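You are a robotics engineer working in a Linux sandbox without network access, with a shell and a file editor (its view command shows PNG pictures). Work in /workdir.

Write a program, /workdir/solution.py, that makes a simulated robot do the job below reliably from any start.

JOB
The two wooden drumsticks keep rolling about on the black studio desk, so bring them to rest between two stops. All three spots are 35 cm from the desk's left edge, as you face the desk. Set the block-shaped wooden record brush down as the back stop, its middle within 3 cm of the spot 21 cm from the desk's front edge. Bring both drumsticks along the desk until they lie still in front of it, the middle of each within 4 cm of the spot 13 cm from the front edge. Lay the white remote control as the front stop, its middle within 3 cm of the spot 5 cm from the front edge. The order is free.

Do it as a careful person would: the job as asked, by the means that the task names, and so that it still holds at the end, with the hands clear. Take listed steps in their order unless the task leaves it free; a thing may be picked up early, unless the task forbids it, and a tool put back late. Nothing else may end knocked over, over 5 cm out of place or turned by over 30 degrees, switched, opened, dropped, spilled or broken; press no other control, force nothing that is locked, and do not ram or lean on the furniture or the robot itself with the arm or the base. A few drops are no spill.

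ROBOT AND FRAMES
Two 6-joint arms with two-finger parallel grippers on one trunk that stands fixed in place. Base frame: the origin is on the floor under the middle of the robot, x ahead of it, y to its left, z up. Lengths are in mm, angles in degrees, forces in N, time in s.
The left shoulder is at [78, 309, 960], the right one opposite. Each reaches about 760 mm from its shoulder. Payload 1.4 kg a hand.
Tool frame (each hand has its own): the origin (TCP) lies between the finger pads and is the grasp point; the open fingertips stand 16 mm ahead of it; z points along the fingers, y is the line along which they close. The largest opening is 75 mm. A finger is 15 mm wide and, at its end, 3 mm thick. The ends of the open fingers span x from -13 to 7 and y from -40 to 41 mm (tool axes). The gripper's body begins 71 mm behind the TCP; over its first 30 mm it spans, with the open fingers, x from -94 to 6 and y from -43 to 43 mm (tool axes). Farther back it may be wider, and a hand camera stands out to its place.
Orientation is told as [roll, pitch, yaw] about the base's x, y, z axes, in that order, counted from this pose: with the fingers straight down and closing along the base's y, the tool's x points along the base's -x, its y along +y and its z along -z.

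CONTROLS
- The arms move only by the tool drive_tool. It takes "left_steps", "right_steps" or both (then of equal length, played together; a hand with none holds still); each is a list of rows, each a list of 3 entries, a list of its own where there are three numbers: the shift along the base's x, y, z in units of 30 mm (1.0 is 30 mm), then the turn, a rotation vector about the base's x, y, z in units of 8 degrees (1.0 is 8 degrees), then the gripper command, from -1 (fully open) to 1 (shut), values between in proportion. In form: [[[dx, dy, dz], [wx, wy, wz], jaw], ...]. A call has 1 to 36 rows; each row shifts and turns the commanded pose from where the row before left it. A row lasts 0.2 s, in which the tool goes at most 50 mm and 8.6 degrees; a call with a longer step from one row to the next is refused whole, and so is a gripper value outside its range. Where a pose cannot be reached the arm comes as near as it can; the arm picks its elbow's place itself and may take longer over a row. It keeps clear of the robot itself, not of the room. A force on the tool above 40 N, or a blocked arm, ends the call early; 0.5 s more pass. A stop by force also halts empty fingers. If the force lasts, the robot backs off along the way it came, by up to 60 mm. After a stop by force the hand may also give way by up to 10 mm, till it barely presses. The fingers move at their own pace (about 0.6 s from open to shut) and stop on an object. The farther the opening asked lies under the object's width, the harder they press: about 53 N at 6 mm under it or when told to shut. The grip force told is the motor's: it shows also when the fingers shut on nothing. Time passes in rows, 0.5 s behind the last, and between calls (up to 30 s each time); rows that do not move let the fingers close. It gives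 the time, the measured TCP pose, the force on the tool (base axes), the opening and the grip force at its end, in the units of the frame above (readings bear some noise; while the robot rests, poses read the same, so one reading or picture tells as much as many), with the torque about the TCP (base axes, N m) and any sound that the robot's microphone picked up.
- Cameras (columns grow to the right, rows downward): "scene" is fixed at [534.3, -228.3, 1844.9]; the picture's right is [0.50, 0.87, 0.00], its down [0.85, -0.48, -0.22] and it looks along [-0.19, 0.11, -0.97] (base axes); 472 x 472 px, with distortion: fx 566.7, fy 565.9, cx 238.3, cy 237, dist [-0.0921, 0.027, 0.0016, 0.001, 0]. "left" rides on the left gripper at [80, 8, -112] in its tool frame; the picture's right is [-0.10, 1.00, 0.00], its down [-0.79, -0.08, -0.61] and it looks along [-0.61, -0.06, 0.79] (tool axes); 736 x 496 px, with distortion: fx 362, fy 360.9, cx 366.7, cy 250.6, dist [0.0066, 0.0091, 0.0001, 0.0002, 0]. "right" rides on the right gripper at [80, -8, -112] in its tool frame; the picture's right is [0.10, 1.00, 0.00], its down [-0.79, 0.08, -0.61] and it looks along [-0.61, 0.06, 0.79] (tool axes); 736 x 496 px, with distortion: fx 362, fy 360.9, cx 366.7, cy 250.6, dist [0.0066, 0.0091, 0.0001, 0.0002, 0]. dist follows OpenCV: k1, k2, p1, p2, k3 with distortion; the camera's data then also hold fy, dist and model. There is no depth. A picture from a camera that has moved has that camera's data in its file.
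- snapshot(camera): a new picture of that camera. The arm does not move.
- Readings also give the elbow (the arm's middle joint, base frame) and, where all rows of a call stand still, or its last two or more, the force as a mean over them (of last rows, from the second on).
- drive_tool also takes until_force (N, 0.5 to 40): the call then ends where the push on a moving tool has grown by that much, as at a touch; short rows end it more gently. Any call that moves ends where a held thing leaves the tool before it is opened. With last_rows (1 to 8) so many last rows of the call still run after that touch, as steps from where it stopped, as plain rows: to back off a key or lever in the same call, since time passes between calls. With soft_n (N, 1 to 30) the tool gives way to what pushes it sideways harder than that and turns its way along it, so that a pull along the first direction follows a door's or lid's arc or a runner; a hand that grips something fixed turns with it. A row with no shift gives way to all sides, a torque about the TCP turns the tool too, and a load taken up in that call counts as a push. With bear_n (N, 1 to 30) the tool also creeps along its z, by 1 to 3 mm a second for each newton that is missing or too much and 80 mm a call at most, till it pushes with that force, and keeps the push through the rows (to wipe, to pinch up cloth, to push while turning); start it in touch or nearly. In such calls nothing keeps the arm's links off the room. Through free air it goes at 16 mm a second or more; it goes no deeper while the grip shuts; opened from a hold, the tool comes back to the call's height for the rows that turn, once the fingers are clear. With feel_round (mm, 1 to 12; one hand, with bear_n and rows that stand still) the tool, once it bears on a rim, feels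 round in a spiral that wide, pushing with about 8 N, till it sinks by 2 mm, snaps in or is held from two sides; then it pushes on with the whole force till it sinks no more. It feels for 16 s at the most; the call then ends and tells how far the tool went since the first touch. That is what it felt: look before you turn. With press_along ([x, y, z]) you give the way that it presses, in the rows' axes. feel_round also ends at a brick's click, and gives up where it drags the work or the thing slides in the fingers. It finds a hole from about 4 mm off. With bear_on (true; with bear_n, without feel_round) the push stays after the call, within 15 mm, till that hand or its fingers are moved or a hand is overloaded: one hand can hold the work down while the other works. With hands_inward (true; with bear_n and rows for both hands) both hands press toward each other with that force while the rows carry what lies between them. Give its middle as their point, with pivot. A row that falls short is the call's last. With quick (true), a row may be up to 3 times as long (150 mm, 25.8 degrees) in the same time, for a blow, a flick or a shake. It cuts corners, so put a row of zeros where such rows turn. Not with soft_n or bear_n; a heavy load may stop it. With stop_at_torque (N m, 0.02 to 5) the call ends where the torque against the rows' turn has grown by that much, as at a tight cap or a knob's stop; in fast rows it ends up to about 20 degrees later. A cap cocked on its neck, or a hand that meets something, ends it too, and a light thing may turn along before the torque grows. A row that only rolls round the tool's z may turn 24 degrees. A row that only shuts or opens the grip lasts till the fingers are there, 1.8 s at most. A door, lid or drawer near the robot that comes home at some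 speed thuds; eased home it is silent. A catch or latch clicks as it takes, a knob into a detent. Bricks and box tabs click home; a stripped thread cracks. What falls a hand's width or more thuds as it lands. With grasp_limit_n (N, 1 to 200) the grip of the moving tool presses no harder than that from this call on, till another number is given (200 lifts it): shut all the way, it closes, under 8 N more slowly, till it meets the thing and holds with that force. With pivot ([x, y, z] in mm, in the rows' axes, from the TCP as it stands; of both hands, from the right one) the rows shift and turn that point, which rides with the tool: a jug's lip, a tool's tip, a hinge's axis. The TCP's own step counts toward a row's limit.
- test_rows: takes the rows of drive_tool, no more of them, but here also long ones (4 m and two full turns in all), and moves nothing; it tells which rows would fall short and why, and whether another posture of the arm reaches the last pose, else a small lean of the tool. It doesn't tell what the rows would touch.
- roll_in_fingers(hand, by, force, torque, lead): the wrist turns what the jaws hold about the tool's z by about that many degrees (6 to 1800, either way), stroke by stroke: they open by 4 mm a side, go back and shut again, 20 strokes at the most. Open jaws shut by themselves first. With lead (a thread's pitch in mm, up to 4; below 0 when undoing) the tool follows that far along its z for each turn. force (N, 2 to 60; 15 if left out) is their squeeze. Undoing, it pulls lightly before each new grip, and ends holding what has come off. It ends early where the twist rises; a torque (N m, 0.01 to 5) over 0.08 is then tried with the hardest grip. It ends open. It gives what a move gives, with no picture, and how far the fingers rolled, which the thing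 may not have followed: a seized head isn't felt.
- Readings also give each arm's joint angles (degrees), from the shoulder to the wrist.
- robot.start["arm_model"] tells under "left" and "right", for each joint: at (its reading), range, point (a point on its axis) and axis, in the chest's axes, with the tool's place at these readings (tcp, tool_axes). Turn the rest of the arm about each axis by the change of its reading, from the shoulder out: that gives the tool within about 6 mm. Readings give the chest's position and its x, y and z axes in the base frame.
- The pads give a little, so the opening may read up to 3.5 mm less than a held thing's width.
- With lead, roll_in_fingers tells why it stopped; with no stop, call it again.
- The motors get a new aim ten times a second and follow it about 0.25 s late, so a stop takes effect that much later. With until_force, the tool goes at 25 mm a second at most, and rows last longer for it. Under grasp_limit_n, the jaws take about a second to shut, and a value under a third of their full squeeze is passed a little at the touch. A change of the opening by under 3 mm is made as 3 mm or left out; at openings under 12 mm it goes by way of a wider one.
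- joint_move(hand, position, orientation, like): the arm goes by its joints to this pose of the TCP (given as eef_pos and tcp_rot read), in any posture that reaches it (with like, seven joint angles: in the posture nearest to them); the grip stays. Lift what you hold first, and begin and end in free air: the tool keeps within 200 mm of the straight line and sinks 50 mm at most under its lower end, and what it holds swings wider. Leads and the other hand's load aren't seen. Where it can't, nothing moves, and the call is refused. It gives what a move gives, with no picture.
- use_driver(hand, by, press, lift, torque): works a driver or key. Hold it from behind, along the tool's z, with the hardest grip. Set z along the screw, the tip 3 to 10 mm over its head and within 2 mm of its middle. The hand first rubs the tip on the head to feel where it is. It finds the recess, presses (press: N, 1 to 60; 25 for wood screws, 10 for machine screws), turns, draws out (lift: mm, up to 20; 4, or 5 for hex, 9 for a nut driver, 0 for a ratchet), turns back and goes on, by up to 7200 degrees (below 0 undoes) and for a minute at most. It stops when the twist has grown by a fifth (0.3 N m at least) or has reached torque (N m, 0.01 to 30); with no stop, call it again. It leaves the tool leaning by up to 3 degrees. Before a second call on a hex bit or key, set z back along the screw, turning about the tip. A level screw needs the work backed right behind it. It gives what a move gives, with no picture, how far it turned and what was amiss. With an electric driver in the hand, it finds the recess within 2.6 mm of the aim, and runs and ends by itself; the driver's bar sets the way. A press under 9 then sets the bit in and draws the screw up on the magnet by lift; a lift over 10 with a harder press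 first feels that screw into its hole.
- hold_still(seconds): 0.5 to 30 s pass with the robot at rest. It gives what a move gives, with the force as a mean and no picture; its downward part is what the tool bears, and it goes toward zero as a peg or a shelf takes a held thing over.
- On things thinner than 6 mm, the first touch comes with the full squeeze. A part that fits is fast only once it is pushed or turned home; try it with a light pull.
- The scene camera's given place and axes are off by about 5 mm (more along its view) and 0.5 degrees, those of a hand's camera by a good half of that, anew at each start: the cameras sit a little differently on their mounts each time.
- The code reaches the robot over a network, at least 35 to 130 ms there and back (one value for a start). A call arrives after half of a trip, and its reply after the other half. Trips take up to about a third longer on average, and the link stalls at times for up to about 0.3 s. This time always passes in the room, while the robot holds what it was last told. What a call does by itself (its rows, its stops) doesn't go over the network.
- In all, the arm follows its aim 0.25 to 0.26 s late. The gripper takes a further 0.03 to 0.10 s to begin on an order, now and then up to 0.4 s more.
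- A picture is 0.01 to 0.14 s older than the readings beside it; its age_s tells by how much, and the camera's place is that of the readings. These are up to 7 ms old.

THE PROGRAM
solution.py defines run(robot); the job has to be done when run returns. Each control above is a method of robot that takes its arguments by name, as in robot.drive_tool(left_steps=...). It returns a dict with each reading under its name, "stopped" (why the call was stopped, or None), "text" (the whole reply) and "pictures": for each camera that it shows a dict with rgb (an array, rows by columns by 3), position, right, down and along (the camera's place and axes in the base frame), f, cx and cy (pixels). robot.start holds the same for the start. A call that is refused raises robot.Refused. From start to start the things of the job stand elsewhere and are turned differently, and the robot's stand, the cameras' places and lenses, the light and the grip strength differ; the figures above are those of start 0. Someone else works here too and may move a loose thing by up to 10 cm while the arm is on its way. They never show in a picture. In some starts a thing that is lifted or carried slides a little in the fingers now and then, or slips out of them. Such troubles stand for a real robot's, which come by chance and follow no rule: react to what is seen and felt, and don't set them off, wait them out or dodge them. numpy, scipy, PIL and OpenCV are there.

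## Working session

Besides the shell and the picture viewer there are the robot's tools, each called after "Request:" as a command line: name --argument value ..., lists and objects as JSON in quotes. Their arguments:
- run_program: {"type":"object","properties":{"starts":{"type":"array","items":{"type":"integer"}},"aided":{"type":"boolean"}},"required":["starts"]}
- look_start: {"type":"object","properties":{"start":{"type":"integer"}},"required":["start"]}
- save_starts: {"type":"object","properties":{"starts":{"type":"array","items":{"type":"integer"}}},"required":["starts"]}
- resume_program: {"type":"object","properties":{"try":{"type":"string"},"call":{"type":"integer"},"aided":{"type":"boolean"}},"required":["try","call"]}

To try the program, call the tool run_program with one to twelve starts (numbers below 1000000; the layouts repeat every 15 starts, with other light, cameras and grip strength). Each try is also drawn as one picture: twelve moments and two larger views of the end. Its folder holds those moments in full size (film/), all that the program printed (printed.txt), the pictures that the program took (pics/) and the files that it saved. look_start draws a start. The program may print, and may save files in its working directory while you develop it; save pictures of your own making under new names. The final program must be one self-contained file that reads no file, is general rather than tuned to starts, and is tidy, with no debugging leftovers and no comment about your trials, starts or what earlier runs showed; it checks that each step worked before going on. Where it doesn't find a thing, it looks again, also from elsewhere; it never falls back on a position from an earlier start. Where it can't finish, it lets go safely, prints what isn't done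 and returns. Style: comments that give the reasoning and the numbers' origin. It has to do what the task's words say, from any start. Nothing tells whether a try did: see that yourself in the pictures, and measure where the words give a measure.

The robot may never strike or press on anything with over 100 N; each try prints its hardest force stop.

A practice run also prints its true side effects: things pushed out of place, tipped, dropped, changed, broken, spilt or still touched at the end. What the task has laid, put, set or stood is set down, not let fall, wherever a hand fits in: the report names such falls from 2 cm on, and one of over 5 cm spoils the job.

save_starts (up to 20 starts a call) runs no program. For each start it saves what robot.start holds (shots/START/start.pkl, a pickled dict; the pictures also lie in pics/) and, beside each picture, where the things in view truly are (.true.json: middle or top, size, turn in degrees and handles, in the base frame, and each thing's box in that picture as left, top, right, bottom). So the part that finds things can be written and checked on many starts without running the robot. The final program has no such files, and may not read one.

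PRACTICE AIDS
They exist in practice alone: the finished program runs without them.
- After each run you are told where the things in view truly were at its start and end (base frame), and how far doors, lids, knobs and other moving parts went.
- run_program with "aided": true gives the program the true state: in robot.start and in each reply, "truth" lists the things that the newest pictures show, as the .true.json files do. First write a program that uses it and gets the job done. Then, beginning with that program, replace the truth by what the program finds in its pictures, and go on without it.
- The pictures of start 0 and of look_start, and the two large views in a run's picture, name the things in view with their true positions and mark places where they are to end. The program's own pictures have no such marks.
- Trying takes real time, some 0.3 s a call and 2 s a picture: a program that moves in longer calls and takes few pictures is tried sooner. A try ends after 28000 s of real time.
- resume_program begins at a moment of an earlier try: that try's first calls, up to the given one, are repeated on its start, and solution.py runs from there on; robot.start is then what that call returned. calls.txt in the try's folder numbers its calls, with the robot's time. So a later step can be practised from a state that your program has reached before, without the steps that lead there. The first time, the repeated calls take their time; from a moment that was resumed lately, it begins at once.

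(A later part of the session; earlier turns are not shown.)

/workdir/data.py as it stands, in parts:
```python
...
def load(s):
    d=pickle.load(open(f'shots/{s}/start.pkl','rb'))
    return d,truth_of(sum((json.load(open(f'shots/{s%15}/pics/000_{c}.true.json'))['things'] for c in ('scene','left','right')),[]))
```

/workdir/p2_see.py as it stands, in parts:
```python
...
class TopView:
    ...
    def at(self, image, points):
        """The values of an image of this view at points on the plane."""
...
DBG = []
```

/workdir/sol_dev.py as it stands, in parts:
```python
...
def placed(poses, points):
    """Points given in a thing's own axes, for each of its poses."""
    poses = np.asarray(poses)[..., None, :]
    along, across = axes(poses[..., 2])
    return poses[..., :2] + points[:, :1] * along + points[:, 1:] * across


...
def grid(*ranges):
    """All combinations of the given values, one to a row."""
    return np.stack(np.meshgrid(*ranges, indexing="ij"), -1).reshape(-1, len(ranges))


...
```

```bash
cd /workdir && ls && cat p1_head.py
```

```text
data.py
kin.py
m.png
m_left.png
m_ortho.png
m_right.png
m_scene.png
mont.py
p1_head.py
p2_see.py
pics
runs
shots
sol_dev.py
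solution.py
start0
summ.py
t2.py
t3.py
t4.py
t_scene.py
vis.py
"""Bring two drumsticks to rest between a record brush and a remote control.

The program goes round one loop: with both arms drawn back it measures the desk and the four
things in the scene camera, moves one thing that is not at its spot, and looks again.  A thing
that slipped, or that someone has moved, is thus simply found at a new place.

A pose on the desk is (x, y, direction of the long side in radians), in the base frame.
"""
import itertools
from typing import NamedTuple

import cv2
import numpy as np
from scipy.spatial.transform import Rotation

DESK_Z = 780.0           # height of the desk's top; each grasp feels for it as well
FROM_LEFT = 350.0        # all three spots, from the task
EDGE_LEAN = 0.11         # the desk's left edge runs outward by this much per mm of depth


class Kind(NamedTuple):
    """A thing's own measures and the task's measures for it, in mm."""
    name: str
    length: float
    width: float
    height: float
    from_front: float
    tolerance: float


BRUSH = Kind("record brush", 110, 35, 30, 210, 30)
STICK = Kind("drumstick", 405, 14, 14, 130, 40)
REMOTE = Kind("remote control", 120, 40, 14, 50, 30)


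# ---------------------------------------------------------------- geometry on the desk

def axes(angle):
    """Unit vectors along a direction and to its left."""
    c, s = np.cos(angle), np.sin(angle)
    return np.stack([c, s], -1), np.stack([-s, c], -1)


def half_turn(angle):
    """The shortest turn that does the same to a thing whose ends count alike."""
    return (angle + np.pi / 2) % np.pi - np.pi / 2


def placed(poses, points):
    """Points given in a thing's own axes, for each of its poses."""
    poses = np.asarray(poses)[..., None, :]
    along, across = axes(poses[..., 2])
    return poses[..., :2] + points[:, :1] * along + points[:, 1:] * across


def relative(pose, points):
    """Points in a thing's own axes."""
    return (points - pose[:2]) @ np.stack(axes(pose[2]), -1)


def grid(*ranges):
    """All combinations of the given values, one to a row."""
    return np.stack(np.meshgrid(*ranges, indexing="ij"), -1).reshape(-1, len(ranges))


def spread(half, step):
    """Values from -half to half."""
    return np.linspace(-half, half, int(round(2 * half / step)) + 1)


class Desk(NamedTuple):
    """The desk's own frame: depth from its front edge, and distance from its left edge."""
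    corner: np.ndarray   # a pose whose direction points to the back

    def measure(self, points):
        """Points as (from the front edge, from the left edge)."""
        return relative(self.corner, points) * [1, -1]

    def pose(self, from_front, from_left):
        """The pose of a thing that lies there, parallel to the front edge."""
        middle = placed(self.corner, np.array([[from_front, -from_left]]))[0]
        return np.array([*middle, self.corner[2] + np.pi / 2])
```

```bash
cd /workdir && cat p2_see.py && cat kin.py && cat t_scene.py t3.py t4.py data.py mont.py
```

```text
# ---------------------------------------------------------------- seeing

def project(picture, points):
    """Pixels of base-frame points, by OpenCV's lens model; far outside for points not in view."""
    rays = points - np.asarray(picture["position"])
    depth = np.maximum(rays @ picture["along"], 1.0)
    x, y = rays @ picture["right"] / depth, rays @ picture["down"] / depth
    k1, k2, p1, p2, k3 = picture["dist"]
    r2 = np.minimum(x * x + y * y, 2.0)     # beyond any picture's corner the model is void
    radial = 1 + r2 * (k1 + r2 * (k2 + r2 * k3))
    u = x * radial + 2 * p1 * x * y + p2 * (r2 + 2 * x * x)
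    v = y * radial + p1 * (r2 + 2 * y * y) + 2 * p2 * x * y
    return np.stack([picture["f"] * u + picture["cx"], picture["fy"] * v + picture["cy"]], -1)


class TopView:
    """A picture redrawn on a level plane at 1 mm a pixel.

    It holds the logarithms of the colours, so that differences in it depend neither on the
    exposure nor on the colour cast.  What the camera does not see is NaN.
    """

    def __init__(self, picture, height, low=(200, -760), high=(700, 460)):
        self.low = np.floor(low)
        self.eye = np.asarray(picture["position"]) - [0, 0, DESK_Z + height]
        xs, ys = np.arange(self.low[0], high[0]), np.arange(self.low[1], high[1])
        self.points = grid(xs, ys).reshape(len(xs), len(ys), 2)
        level = np.full((len(xs), len(ys), 1), DESK_Z + height)
        pixels = project(picture, np.concatenate([self.points, level], -1)).astype(np.float32)
        # The 10 grey levels keep the grain of near-black pixels from counting as colour.
        colours = np.log(cv2.GaussianBlur(picture["rgb"].astype(np.float32), (0, 0), 0.6) + 10)
        if "hidden" in picture:
            colours[picture["hidden"]] = np.nan
        self.colours = cv2.remap(colours, pixels, None, cv2.INTER_LINEAR,
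                                 borderValue=(np.nan,) * 3)

    def at(self, image, points):
        """The values of an image of this view at points on the plane."""
        index = np.rint(points - self.low).astype(int)
        rows, columns = index[..., 0], index[..., 1]
        inside = (rows >= 0) & (rows < image.shape[0]) & (columns >= 0) & (columns < image.shape[1])
        values = image[np.where(inside, rows, 0), np.where(inside, columns, 0)]
        values[~inside] = np.nan
        return values


def blur(image, sigma):
    return cv2.GaussianBlur(image, (0, 0), sigma)


def mean_seen(values, axis, least=1):
    """The mean of the values that were seen; NaN where there are too few."""
    count = np.isfinite(values).sum(axis)
    return np.where(count >= least, np.nansum(values, axis) / np.maximum(count, 1), np.nan)


def peak(candidates, scores, width):
    """The middle of the best-scoring candidates, which is finer than their grid."""
    weights = np.exp((scores - scores.max()) / width)
    return weights @ candidates / weights.sum()


def find_front_edge(picture):
    """The front edge as a pose that points to the back, or None.

    It is the longest line with an even, dark top behind it and another colour before it.  The
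    step counts only up to a small limit at each point, since the drumsticks and the piano keys
    under the desk make stronger lines, but shorter ones.
    """
    view = TopView(picture, 0)
    colours = cv2.GaussianBlur(view.colours, (0, 0), sigmaX=3.0, sigmaY=0.8)
    ys = np.arange(-600, 240, 7.0)
    top = np.nanmedian(view.at(colours[..., 1], grid(np.arange(400, 600, 10.0), ys)))

    def scores(lines):
        beyond, before, behind, farther = (view.at(colours, placed(lines, grid([depth], ys)))
                                           for depth in (-24, -3, 3, 19))
        step = np.minimum(np.linalg.norm(before - behind, axis=-1),
                          np.linalg.norm(beyond - farther, axis=-1))
        even = np.clip(1.5 - np.linalg.norm(farther - behind, axis=-1) / 0.3, 0, 1)
        dark = behind[..., 1] < top + 0.7
        return np.nansum(np.clip(step / 0.3, 0, 1) * even * dark, 1) * 7     # mm of edge

    lines = grid(np.arange(230, 500, 2.0), [0], np.radians(spread(12, 0.3)))
    support = scores(lines)
    DBG.append(("front", support.max()))
    if support.max() < 200:
        return None
    lines = lines[support.argmax()] + grid(spread(4, 0.5), [0], np.radians(spread(0.6, 0.1)))
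    return peak(lines, scores(lines), 15)


def find_desk(picture, front):
    """The desk's frame, from where the grey top gives way to the red floor on the left, or None."""
    view = TopView(picture, 0)
    redness = blur(view.colours[..., 0] - view.colours[..., 1], 1.5)
    # Behind the rounded corner and before the notebook, whose own side lies close to the edge.
    depths = np.arange(20, 120, 3.0)
    edge = np.stack([depths, (depths - STICK.from_front) * EDGE_LEAN], -1)
    corners = np.array([[*point, front[2]]
                        for point in placed(front, grid([0], np.arange(60, 430.0)))])

    def band(offsets):
        return mean_seen(np.stack([view.at(redness, placed(corners, edge + [0, offset]))
                                   for offset in offsets]), 0)

    # The step has to show close to the line and farther off, which rules out spots of light.
    steps = np.minimum(band([2, 4, 6]) - band([-2, -4, -6]),
                       band([6, 12, 18]) - band([-8, -16, -24, -32]))
    scores = np.nan_to_num(mean_seen(np.clip(steps, -0.5, 0.5), 1, least=12))
    if scores.max() < 0.08:
        return None
    near = np.abs(np.arange(len(scores)) - scores.argmax()) < 8
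    return Desk(peak(corners[near], scores[near], 0.02))


def find_block(picture, kind, desk, near=None):
    """The pose of the brush or the remote, anywhere on the desk or near a given pose, or None.

    Its outline is laid over the picture, and all its sides have to show a step in the colour
    that sets it apart: yellow for the wood, and blue for the white plastic, which is bluer than
    the notebook and the drumsticks.
    """
    if near is None:
        view = TopView(picture, kind.height - 2)
        middles = placed(desk.corner, grid(np.arange(0, 280, 7.0), -np.arange(20, 800, 7.0)))
        angles = np.radians(np.arange(0, 180, 10.0))
    else:
        view = TopView(picture, kind.height - 2, near[:2] - 150, near[:2] + 150)
        middles = near[:2] + grid(spread(42, 6), spread(42, 6))
        angles = near[2] + np.radians(spread(20, 5))
    colour = view.colours @ np.float32([0.55, 0.8, -1] if kind is BRUSH else [0.1, -0.8, 1])
    if kind is BRUSH and near is None:
        colour[(desk.measure(view.points) < 0).any(-1)] = np.nan   # the floor is brown too

    half = np.array([kind.length, kind.width]) / 2
    rim = np.concatenate([grid(np.linspace(-0.8, 0.8, 6), [1]), grid(np.linspace(-0.8, 0.8, 6), [-1]),
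                          grid([1], np.linspace(-0.6, 0.6, 6)), grid([-1], np.linspace(-0.6, 0.6, 6))])
    outward = np.trunc(rim)
    # A side that faces the camera shows below the top, shifted towards the camera's foot.
    shrink = 1 - view.eye[2] / (view.eye[2] + kind.height / 2)

    def scores(poses, image, margins):
        inner = placed(poses, rim * half - outward * margins)
        outer = placed(poses, rim * half + outward * margins)
        to_eye = view.eye[:2] - outer
        faces_eye = np.sum(to_eye * (outer - inner), -1, keepdims=True) > 0
        steps = view.at(image, inner) - view.at(image, outer + faces_eye * to_eye * shrink)
        sides = mean_seen(np.clip(steps, -0.5, 0.5).reshape(len(poses), 4, 6), 2, least=2)
        # A side out of sight counts as half as plain as the others; two are too many.
        sides = np.where(np.isnan(sides), mean_seen(sides, 1, least=3)[:, None] / 2, sides)
        return np.nan_to_num((sides.mean(1) + sides.min(1)) / 2, nan=-1)

    rough, fine = blur(colour, 2.5), blur(colour, 1.2)
    poses = np.concatenate([np.insert(middles, 2, angle, 1) for angle in angles])
    found = np.concatenate([scores(part, rough, [7, 7]) for part in np.array_split(poses, len(angles))])
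    poses = poses[found.argmax()] + grid(spread(10, 1), spread(10, 1), np.radians(spread(10, 1)))
    found = scores(poses, fine, [6, 4])
    DBG.append((kind.name, found.max()))
    return peak(poses, found, 0.012) if found.max() > 0.1 else None


def find_sticks(picture, desk, near=None):
    """The drumsticks in view, the plainest first, each as (pose, play).

    Play is how far along its length the stick may lie from that pose, either way: nothing
    where both its ends are seen.  With a pose given, only the desk around it is searched.
    """
    bounds = () if near is None else (near[:2] - 130, near[:2] + 130)
    view = TopView(picture, STICK.height / 2, *bounds)
    green = view.colours[..., 1]
    unseen = np.isnan(green)
    if unseen.all():
        return []
    green = np.where(unseen, np.nanmedian(green), green)

    def morph(image, operation, size):
        disc = cv2.getStructuringElement(cv2.MORPH_ELLIPSE, (size, size))
        return cv2.morphologyEx(image, operation, disc)

    # Keep what is bright and narrower than 33 mm: that takes two sticks side by side, but
    # neither the remote nor, with its letters filled in, the keyboard.
    bright = green - morph(morph(green, cv2.MORPH_CLOSE, 9), cv2.MORPH_OPEN, 33)
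    bright = np.clip((bright - 0.4) / 0.4, 0, 1)
    bright[desk.measure(view.points)[..., 0] < -4] = 0
    solid = morph(bright, cv2.MORPH_OPEN, 5)[::2, ::2]     # without the glint on the desk's edge
    points, weights = view.points[::2, ::2][solid > 0], solid[solid > 0]
    bright[unseen] = np.nan

    sticks = []
    while len(sticks) < 3 and weights.sum() > 100:
        # Hough transform: the band of a stick's width that holds most of the points.
        angles = np.radians(np.arange(0, 180, 0.5))
        bins = np.rint(axes(angles)[1] @ points.T).astype(int) + 1200
        votes = np.array([np.bincount(row, weights, 2400) for row in bins])
        votes = cv2.GaussianBlur(votes, (0, 1), 4)
        row, column = np.unravel_index(votes.argmax(), votes.shape)
        line = np.array([*(axes(angles[row])[1] * (column - 1200)), angles[row]])

        # The stretch of a stick's length that covers most of what is bright along that line.
        places = np.arange(-1200, 1200.0)
        profile = view.at(bright, placed(line, grid(places, [-2, 0, 2]))).reshape(-1, 3)
        profile = np.fmax.reduce(profile, 1)
        cover = np.convolve(np.nan_to_num(profile, nan=0.1), np.ones(int(STICK.length)), "same")
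        fits = places[cover > cover.max() - 2]
        pose = np.array([*placed(line, np.array([[(fits[0] + fits[-1]) / 2, 0]]))[0], line[2]])

        offsets = relative(pose, points)
        own = (np.abs(offsets) < [STICK.length / 2 + 10, STICK.width / 2 + 2]).all(1)
        seen = weights[own].sum() * 4 / STICK.width          # 4 mm^2 to a point
        DBG.append(("stick", seen))
        if seen < 60:
            break
        slope, shift = np.polyfit(*offsets[own].T, 1, w=np.sqrt(weights[own]))
        pose = pose + [*(axes(pose[2])[1] * shift), np.arctan(slope)]
        if seen > (60 if near is not None else 130):
            sticks.append((pose, (fits[-1] - fits[0]) / 2))
        points, weights = points[~own], weights[~own]
    return sticks


DBG = []
import numpy as np, pickle
from scipy.spatial.transform import Rotation as Rot
from scipy.optimize import least_squares
R0=np.diag([-1.,1,-1])
def rpy(r): return Rot.from_euler('xyz',r,degrees=True).as_matrix()@R0
class Arm:
    def __init__(s,start,h):
        m=start['arm_model'][h]; s.m=m; s.c=np.array(start['chest position'])
        s.at=np.array(m['at']); s.pt=np.array(m['point']); s.ax=np.array(m['axis']); s.rng=np.array(m['range'])
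        s.tcp=np.array(m['tcp']); s.R=np.array(m['tool_axes']).T
    def fk(s,q,pts=False):
        R=np.eye(3); t=np.zeros(3); P=[]
        for i in range(7):
            P.append(R@s.pt[i]+t+s.c)
            if i==2: continue
            Q=Rot.from_rotvec(s.ax[i]*np.radians(q[i]-s.at[i])).as_matrix()
            t=t+R@(s.pt[i]-Q@s.pt[i]); R=R@Q
        if pts: return np.array(P)
        return R@s.tcp+t+s.c, R@s.R
    def ik(s,p,R,q0=None):
        idx=[0,1,3,4,5,6]
        def full(v): q=np.zeros(7); q[idx]=v; return q
        def f(v):
            a,B=s.fk(full(v)); return np.r_[a-p,200*Rot.from_matrix(B@R.T).as_rotvec()]
        r=least_squares(f,(s.at if q0 is None else q0)[idx],bounds=(s.rng[idx,0],s.rng[idx,1]))
        return full(r.x),np.linalg.norm(r.fun)
import sys,time; from data import *; import sol_dev as S
np.set_printoptions(precision=1,suppress=True,linewidth=200)
rows=[]
def err(p,t): return np.array([p[0]-t[0],p[1]-t[1],np.degrees(S.half_turn(p[2]-np.radians(t[2])))])
t0=time.time()
for s in range(int(sys.argv[1]),int(sys.argv[2])):
    d,T=load(s); p=d['pictures']['scene']; S.DBG.clear()
    f=S.find_front_edge(p); desk=S.find_desk(p,f) if f is not None else None
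    if desk is None: print(s,'no desk',f); continue
    b=S.find_block(p,S.BRUSH,desk); r=S.find_block(p,S.REMOTE,desk); st=S.find_sticks(p,desk)
    # errors in the desk's frame, against the nominal corner
    def dm(q): m=desk.measure(q[:2]); return np.array([351+m[0],296+T['dy']-m[1],q[2]-desk.corner[2]])
    eb=err(dm(b),T['brush']) if b is not None else np.full(3,np.nan); er=err(dm(r),T['remote']) if r is not None else np.full(3,np.nan)
    es=[min((err(dm(q),t) for q,_ in st),key=lambda e:abs(e[0])+abs(e[2]),default=np.full(3,np.nan)) for t in T['sticks']]
    row=np.r_[eb,er,es[0],es[1]]; rows.append(row)
    if not (np.abs(row)<np.tile([5,8,2.5],4)).all() or len(st)!=2: print(s,row,len(st),[round(x[1]) for x in st],[round(float(v),2) for _,v in S.DBG])
R=np.array(rows); print('med',np.nanmedian(R,0)); print('mad',1.48*np.nanmedian(np.abs(R-np.nanmedian(R,0)),0)); print((time.time()-t0)/len(R))
import sys; from data import *; import sol_dev as S; from vis import *
ims=[]
for s in map(int,sys.argv[1:]):
    d,T=load(s); p=d['pictures']['scene']; f=S.find_front_edge(p)
    im=gam(ortho(p,x0=290,x1=410,y0=340,y1=-620,res=0.6))
    for q in S.placed(f,S.grid([0],np.arange(-600,300,40.))): cv2.circle(im,(int((340-q[1])/.6),int((410-q[0])/.6)),2,(0,255,0),-1)
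    cv2.putText(im,f"{s} {p['position']}",(2,14),0,0.5,(255,255,0)); ims.append(im)
cv2.imwrite('m.png',np.vstack(ims)[...,::-1])
from data import *; import sol_dev as S
np.set_printoptions(precision=2,suppress=True,linewidth=200)
F=[]
for s in range(75):
    d,T=load(s); p=d['pictures']['scene']; S.DBG.clear()
    f=S.find_front_edge(p)
    if f is None: print(s,'none',S.DBG); continue
    desk=S.Desk(np.array([*S.placed(f,np.array([[0,296.+T['dy']]]))[0],f[2]]))
    r=S.find_block(p,S.REMOTE,desk,near=np.r_[T['remote'][:2],np.radians(T['remote'][2])]); 
    if r is None or S.DBG[-1][1]<0.3: x=np.nan
    else: x=T['remote'][0]-desk.measure(r[:2])[0]
    row=[x,np.degrees(f[2]),S.DBG[0][1]]; F.append(row)
    if abs(row[0]-351)>3.5 or abs(row[1])>1.3 or row[2]<330: print(s,np.array(row))
print(np.nanmean(F,0),np.nanstd(F,0))
import pickle, json, numpy as np
def truth_of(things):
    T={'sticks':[]}
    for t in things:
        n=t['name']
        if n=='drumstick':
            p=np.array([*t['centre'][:2],t['yaw']%180])
            if not any(np.allclose(p,q) for q in T['sticks']): T['sticks'].append(p)
        elif n=='velvet brush': T['brush']=np.array([*t['centre'][:2],t['yaw']%180])
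        elif n=='remote control': T['remote']=np.array([*t['centre'][:2],(t['yaw']+90)%180])
        elif n=='studio desk': T['dy']=t['top'][1]+520
    T['sticks'].sort(key=lambda p:-p[0])
    return T
def load(s):
    d=pickle.load(open(f'shots/{s}/start.pkl','rb'))
    return d,truth_of(sum((json.load(open(f'shots/{s%15}/pics/000_{c}.true.json'))['things'] for c in ('scene','left','right')),[]))
import sys, cv2, numpy as np
def mont(files,out='m.png',cols=3,g=0.7,scale=1.0):
    ims=[]
    for f in files:
        im=cv2.imread(f) if isinstance(f,str) else f[...,::-1].copy()
        im=(255*(im/255.)**g).astype(np.uint8)
        if scale!=1: im=cv2.resize(im,None,fx=scale,fy=scale,interpolation=cv2.INTER_AREA)
        if isinstance(f,str): cv2.putText(im,'/'.join(f.split('/')[1::2])[:-4],(4,14),0,0.45,(0,255,255),1)
        ims.append(im)
    h=max(i.shape[0] for i in ims); w=max(i.shape[1] for i in ims)
    m=np.zeros((h*((len(ims)+cols-1)//cols),w*cols,3),np.uint8)
    for k,i in enumerate(ims): m[h*(k//cols):h*(k//cols)+i.shape[0],w*(k%cols):w*(k%cols)+i.shape[1]]=i
    cv2.imwrite(out,m)
if __name__=='__main__': mont(sys.argv[3:],cols=int(sys.argv[1]),scale=float(sys.argv[2]))
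```

```bash
cd /workdir && cat vis.py && cat solution.py && ls runs && python3 -c "
from data import *
np.set_printoptions(precision=0,suppress=True,linewidth=200)
for s in range(15):
    d,T=load(s); print(s,T['dy'],'brush',T['brush'],'remote',T['remote'],'sticks',*T['sticks'])
d,T=load(0)
print(d['arm_model'])
print({k:(v if k!='rgb' else v.shape) for k,v in d['pictures']['left'].items()})
"; nproc
```

```text
import numpy as np, cv2, pickle, json
def project(p, P):
    P=np.asarray(P,float)-np.asarray(p['position'])
    z=P@np.asarray(p['along']); x=P@np.asarray(p['right'])/z; y=P@np.asarray(p['down'])/z
    k1,k2,p1,p2,k3=p['dist']; r2=x*x+y*y; g=1+r2*(k1+r2*(k2+r2*k3))
    xd=x*g+2*p1*x*y+p2*(r2+2*x*x); yd=y*g+p1*(r2+2*y*y)+2*p2*x*y
    return np.stack([p['f']*xd+p['cx'],p['fy']*yd+p['cy']],-1)
def ortho(p,z=780,x0=250,x1=750,y0=400,y1=-650,res=1.0):
    xs=np.arange(x1,x0,-res); ys=np.arange(y0,y1,-res)
    X,Y=np.meshgrid(xs,ys,indexing='ij')
    uv=project(p,np.stack([X,Y,np.full_like(X,z)],-1)).astype(np.float32)
    return cv2.remap(p['rgb'],uv[...,0],uv[...,1],cv2.INTER_CUBIC)
def gam(im,g=0.55): return (255*(im/255.)**g).astype(np.uint8)
def boxpts(c,size,yaw):
    a=np.radians(yaw); u=np.array([np.cos(a),np.sin(a),0]); v=np.array([-u[1],u[0],0]); w=np.array([0,0,1.])
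    return np.array([np.array(c)+i*u*size[0]/2+j*v*size[1]/2+k*w*size[2]/2 for k in (1,-1) for i,j in ((1,1),(1,-1),(-1,-1),(-1,1))])
def seg(im,p,a,b,col):
    P=np.linspace(a,b,30); ok=((P-p['position'])@p['along'])>20
    if ok.sum()<2: return
    uv=project(p,P[ok]); ok=np.abs(uv).max(1)<1500
    if ok.sum()>1: cv2.polylines(im,[np.round(uv[ok]*8).astype(np.int32)],False,col,1,cv2.LINE_AA,3)
def overlay(p,things,edge=True):
    im=p['rgb'].copy()
    for t in things:
        if 'foot_top_z' not in t: continue
        B=boxpts(t['centre'],t['size'],t['yaw'])
        if t['name']=='drumstick':
            a=np.radians(t['yaw']); u=np.array([np.cos(a),np.sin(a),0])*202.5
            seg(im,p,t['centre']-u,t['centre']+u,(0,0,255))
        else:
            for i in range(4): seg(im,p,B[i],B[(i+1)%4],(0,255,0))
    if edge: seg(im,p,[355,280,780],[355,-700,780],(255,255,0))
    return im
import numpy as np, pickle
from scipy.spatial.transform import Rotation as Rot
R0=np.diag([-1.,1,-1])
def rpy(r): return Rot.from_euler('xyz',r,degrees=True).as_matrix()@R0
def J(w): return 1-2*w/75
def run(robot):
    st=robot.start
    cmd={h:[np.array(st[h+'_eef_pos']),rpy(st[h+'_tcp_rot'])] for h in ('left','right')}
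    log=[]
    def tr(r): return ' '.join(f"{t['name'][:4]}{t['centre']}{t['yaw']}/{t['tilt']}" for t in r['truth'] if 'foot_top_z' in t and t['name'][:4] in watch) if isinstance(r['truth'],list) else str(r['truth'])[:300]
    watch=['drum']
    def show(tag,r,hs):
        for h in hs:
            p=np.array(r[h+'_eef_pos']); R=rpy(r[h+'_tcp_rot'])
            print(tag,h[0],r['t'],p,'e',(p-cmd[h][0]).round(1),np.degrees(Rot.from_matrix(R@cmd[h][1].T).as_rotvec()).round(1),'F',r[h+'_force'],'w',r[h+'_grip_width'],r[h+'_finger_force'],r['stopped'] or '',tr(r))
    def move(tag,tg,jaw=-1,step=30,n=1,**kw):
        d={}
        for h,(p,R) in tg.items():
            dp=np.array(p,float)-cmd[h][0]; w=np.degrees(Rot.from_matrix(R@cmd[h][1].T).as_rotvec()); d[h]=(dp,w)
            n=max(n,int(np.ceil(max(np.linalg.norm(dp)/step,np.linalg.norm(w)/8))))
        a={h+'_steps':[[list(dp/n/30),list(w/n/8),jaw]]*n for h,(dp,w) in d.items()}
        r=robot.drive_tool(**a,**kw)
        for h,(p,R) in tg.items(): cmd[h]=[np.array(p,float),R]
        show(tag,r,tg); log.append((tag,r)); return r
    def snap(c):
        r=robot.snapshot(camera=c); log.append(('snap',r)); print('  snap',tr(r)); return r
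    move('park',{'left':([190,330,1000],rpy([0,0,0])),'right':([190,-330,1000],rpy([0,0,0]))}); snap('scene')
    def T(t,yaw=90): return Rot.from_euler('x',t,degrees=True).as_matrix()@rpy([0,0,yaw])
    # brush, opposite flip
    watch[:]=['velv']
    R=T(25,-90)
    move('o',{'right':([400,-200,930],R)})
    move('hov',{'right':(np.array([530,21,800])-70*R[:,2],R)}); snap('right'); snap('scene')
    move('dn',{'right':([530,21,794],R)},jaw=J(60),step=10); snap('right')
    move('grip',{'right':cmd['right']},jaw=1,grasp_limit_n=25); snap('right')
    move('lift',{'right':([530,21,818],R)},jaw=1,step=8); snap('right')
    move('carry',{'right':([558,-56,814],R)},jaw=1,step=12); snap('right')
    move('dn',{'right':([558,-56,790],R)},jaw=1,step=4); snap('right')
    move('open',{'right':cmd['right']},jaw=J(58)); snap('right')
    move('up',{'right':(cmd['right'][0]-80*R[:,2],R)},jaw=J(58),step=15); snap('right')
    move('o',{'right':([400,-250,950],T(0,0))})
    watch[:]=['drum']
    R=T(10)
    for x0,x1,kw in ((430,494,{}),(385,462,{'bear_n':1})):
        move('hov',{'right':([x0,-293,850],R)},jaw=J(34)); snap('right')
        move('dn',{'right':([x0,-293,788],R)},jaw=J(34),step=8); snap('right')
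        move('grip',{'right':cmd['right']},jaw=1,grasp_limit_n=20); snap('right')
        move('s',{'right':([x1,-293,793],R)},jaw=1,step=8,**kw); snap('right')
        for y in (-214,-135,-56):
            move('s',{'right':([x1,y,793],R)},jaw=1,step=10,**kw); snap('right')
        snap('scene')
        move('dn',{'right':([x1,-56,788],R)},jaw=1,step=3); snap('right')
        move('open',{'right':cmd['right']},jaw=J(24)); snap('right')
        move('wait',{'right':cmd['right']},jaw=J(24),n=5); snap('right')
        move('up',{'right':([x1,-56,850],R)},jaw=J(24),step=8); snap('right')
    robot.hold_still(seconds=10); snap('right')
    move('park',{'right':([190,-330,1000],rpy([0,0,0]))}); snap('scene')
    pickle.dump(log,open('log.pkl','wb'))
002_start7
003_start0
007_start15
0 0.0 brush [530.  21.  90.] remote [414. 173. 110.] sticks [ 430. -293.   90.] [ 385. -293.   90.]
1 0.0 brush [525.  18.  90.] remote [386. 208. 110.] sticks [ 430. -293.   90.] [ 394. -249.   91.]
2 0.0 brush [461.  79.  90.] remote [410. 226. 110.] sticks [ 462. -237.   94.] [ 385. -293.   90.]
3 0.0 brush [521.   6.  90.] remote [398. 191. 110.] sticks [ 424. -277.   88.] [ 385. -293.   90.]
4 0.0 brush [493. -56.  90.] remote [400. 101. 110.] sticks [ 430. -293.   90.] [ 385. -293.   90.]
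5 0.0 brush [558.  -7.  90.] remote [381. 110. 110.] sticks [ 430. -293.   90.] [ 385. -293.   90.]
6 0.0 brush [541.  71.  90.] remote [384. 149. 110.] sticks [ 440. -222.   82.] [ 385. -293.   90.]
7 -50.0 brush [555.  25.  90.] remote [384. 159. 110.] sticks [ 465. -325.   88.] [ 381. -292.   91.]
8 0.0 brush [494. -72.  90.] remote [388.  96. 110.] sticks [ 430. -293.   90.] [ 385. -293.   90.]
9 0.0 brush [500. -79.  90.] remote [392. 220. 110.] sticks [ 440. -275.   94.] [ 385. -293.   90.]
10 -50.0 brush [373. -40.  90.] remote [417. 120. 110.] sticks [ 430. -343.   90.] [ 383. -336.   85.]
11 0.0 brush [513.  72.  90.] remote [378. 178. 110.] sticks [ 430. -293.   90.] [ 366. -239.   93.]
12 -50.0 brush [532. -41.  90.] remote [389. 139. 110.] sticks [ 446. -315.   83.] [ 385. -343.   90.]
13 0.0 brush [473.  67.  90.] remote [379. 146. 110.] sticks [ 439. -253.   98.] [ 385. -293.   90.]
14 0.0 brush [473. -85.  90.] remote [410. 183. 110.] sticks [ 430. -292.   90.] [ 384. -257.   89.]
{'left': {'at': [-25.27, 5.63, 0.0, 102.94, 71.9, 90.73, -25.21], 'range': [[-148.0, 173.0], [-88.0, 118.0], [0.0, 0.0], [2.0, 175.0], [-88.0, 88.0], [2.0, 178.0], [-118.0, 118.0]], 'point': [[60.0, 300.0, -40.9], [78.1, 308.5, 0.0], [78.1, 308.5, 0.0], [101.5, 319.6, 262.7], [328.8, 426.9, 241.6], [364.0, 443.5, 167.2], [327.8, 426.9, 132.3]], 'axis': [[0.0, 0.0, -1.0], [-0.4268, 0.9043, 0.0], [0.0, 0.0, 0.0], [-0.4268, 0.9043, 0.0], [-0.4268, 0.9043, 0.0], [0.9043, 0.4268, -0.0082], [0.0128, -0.008, 0.9999]], 'slides': [False, False, False, False, False, False, False], 'tcp': [282.1, 427.9, 1.9], 'tool_axes': [[-0.9999, -0.001, 0.0128], [-0.0009, 1.0, 0.008], [-0.0128, 0.008, -0.9999]]}, 'right': {'at': [14.12, 10.36, 0.0, 96.31, 73.11, 89.51, 13.96], 'range': [[-148.0, 173.0],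 [-88.0, 118.0], [0.0, 0.0], [2.0, 175.0], [-88.0, 88.0], [2.0, 178.0], [-118.0, 118.0]], 'point': [[60.0, -300.0, -40.9], [79.4, -295.1, 0.0], [79.4, -295.1, 0.0], [125.4, -283.5, 259.7], [369.7, -222.1, 246.9], [408.3, -212.4, 173.1], [370.1, -221.7, 137.6]], 'axis': [[0.0, 0.0, 1.0], [-0.2439, 0.9698, 0.0], [0.0, 0.0, 0.0], [-0.2439, 0.9698, 0.0], [-0.2439, 0.9698, 0.0], [-0.9698, -0.2439, -0.0039], [0.0017, 0.0092, -1.0]], 'slides': [False, False, False, False, False, False, False], 'tcp': [326.3, -220.6, 6.6], 'tool_axes': [[-1.0, -0.0027, -0.0017], [-0.0027, 1.0, 0.0092], [0.0017, 0.0092, -1.0]]}}
{'position': array([ 204.,  435., 1074.]), 'right': array([0., 1., 0.]), 'down': array([ 1., -0.,  1.]), 'along': array([ 1., -0., -1.]), 'f': 362.0, 'cx': 366.7, 'cy': 250.6, 'fy': 360.9, 'dist': array([0., 0., 0., 0., 0.]), 'model': 'radial', 'age_s': 0.053, 'rgb': (496, 736, 3)}
2
```

View /workdir/start0/pics/000_scene.png

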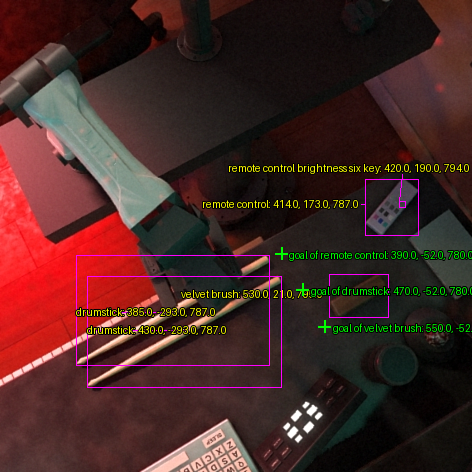

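```bash
cd /workdir && cat p1_head.py p2_see.py > sol_dev.py && python3 t3.py 11 26 9 52 67
```

```text
(no output)
```

View /workdir/m.png

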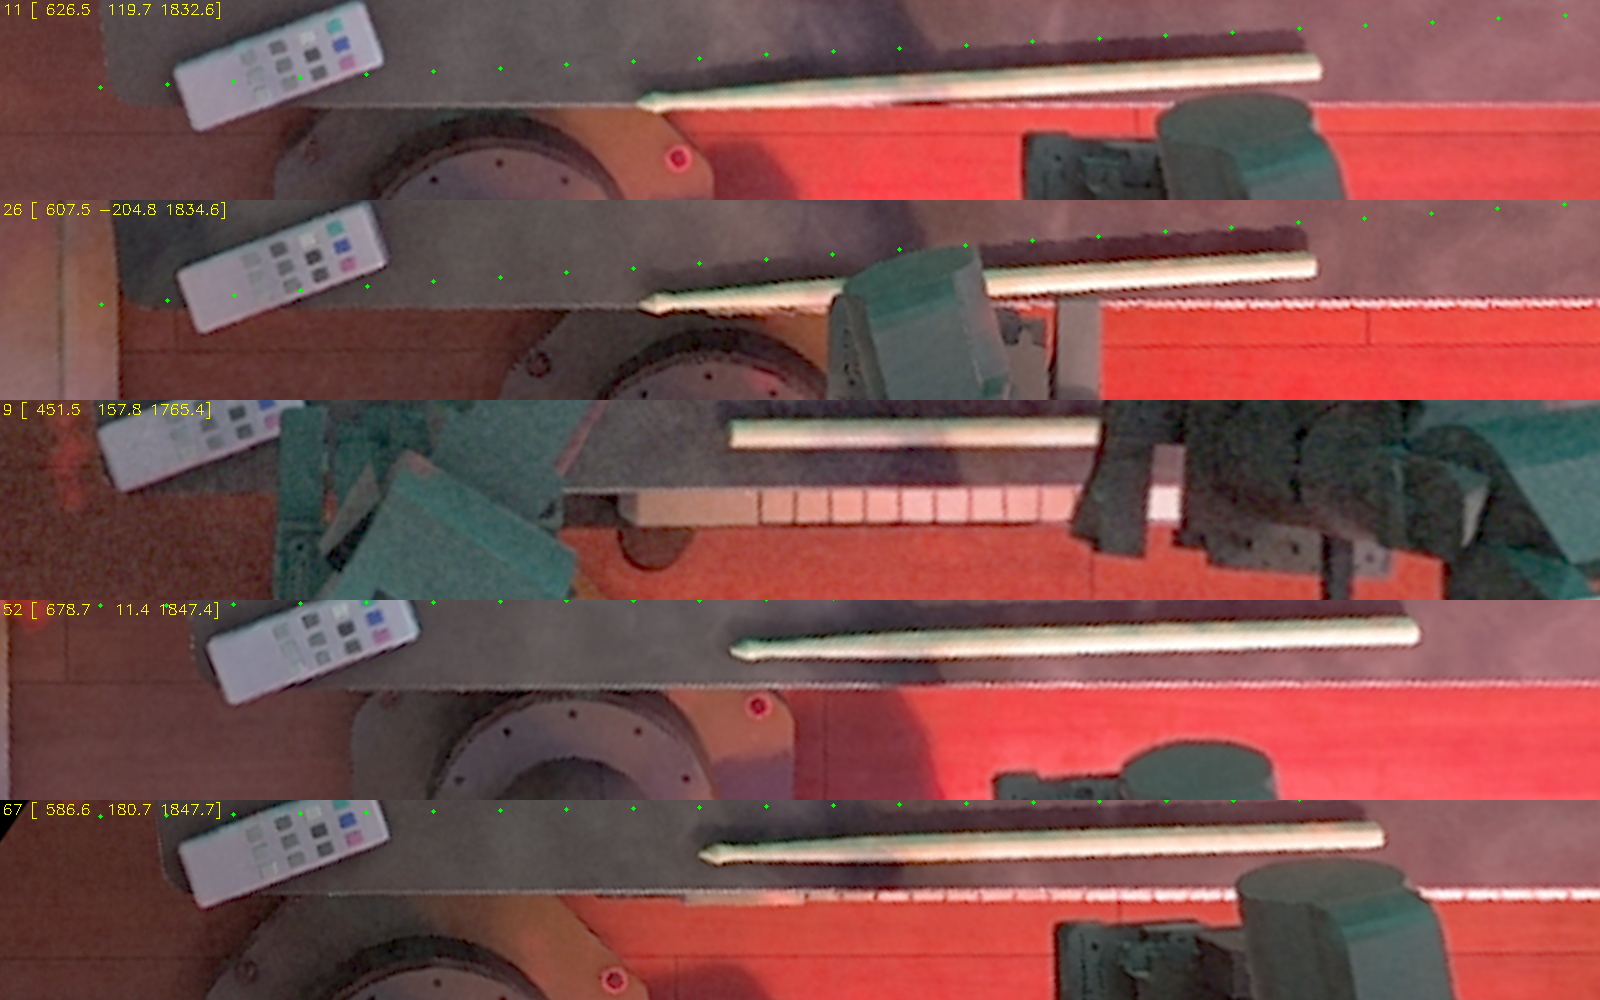

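```bash
cd /workdir && python3 - <<'E'
s=open('p2_see.py').read()
a=s.index('    ys = np.arange(-600, 240, 7.0)'); b=s.index('    lines = grid(np.arange(230')
s=s[:a]+'''    ys = np.arange(-740, 240, 7.0)
    top = np.nanmedian(view.at(colours[..., 1], grid(np.arange(400, 600, 10.0), ys)))

    def scores(lines):
        before, behind, farther = (view.at(colours, placed(lines, grid([depth], ys)))
                                   for depth in (-3, 3, 10))
        step = np.clip(np.linalg.norm(before - behind, axis=-1) / 0.2 - 0.4, 0, 1)
        even = np.clip(1.5 - np.linalg.norm(farther - behind, axis=-1) / 0.2, 0, 1)
        dark = behind[..., 1] < top + 0.7
        return np.nansum(step * (1 + even * dark) / 2, 1) * 7     # mm of edge

'''+s[b:]
s=s.replace('''    if support.max() < 200:
        return None
''','''    far = np.abs(lines[:, 0] - lines[support.argmax(), 0]) + 300 * np.abs(lines[:, 2] - lines[support.argmax(), 2]) > 12
    DBG.append(("second", support[far].max()))
    if support.max() < 200:
        return None
''')
open('p2_see.py','w').write(s)
E
cat p1_head.py p2_see.py > sol_dev.py; sed -i 's/row=\[x,np.degrees(f\[2\]),S.DBG\[0\]\[1\]\]/row=[x,np.degrees(f[2]),S.DBG[0][1],S.DBG[1][1]]/; s/row\[2\]<330/row[2]<1.25*row[3]/' t4.py; time python3 t4.py
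```

```text
9 [353.91   0.41 507.68 455.53]
27 [   nan  -0.23 647.18 538.38]
43 [355.6    0.43 871.94 643.67]
50 [352.17  -0.23 616.79 502.27]
61 [355.61  -0.32 683.88 498.86]
[351.93   0.27 736.09 491.22] [ 1.06  0.28 84.06 52.69]
real	1m2.044s
user	0m57.884s
sys	0m4.572s
```

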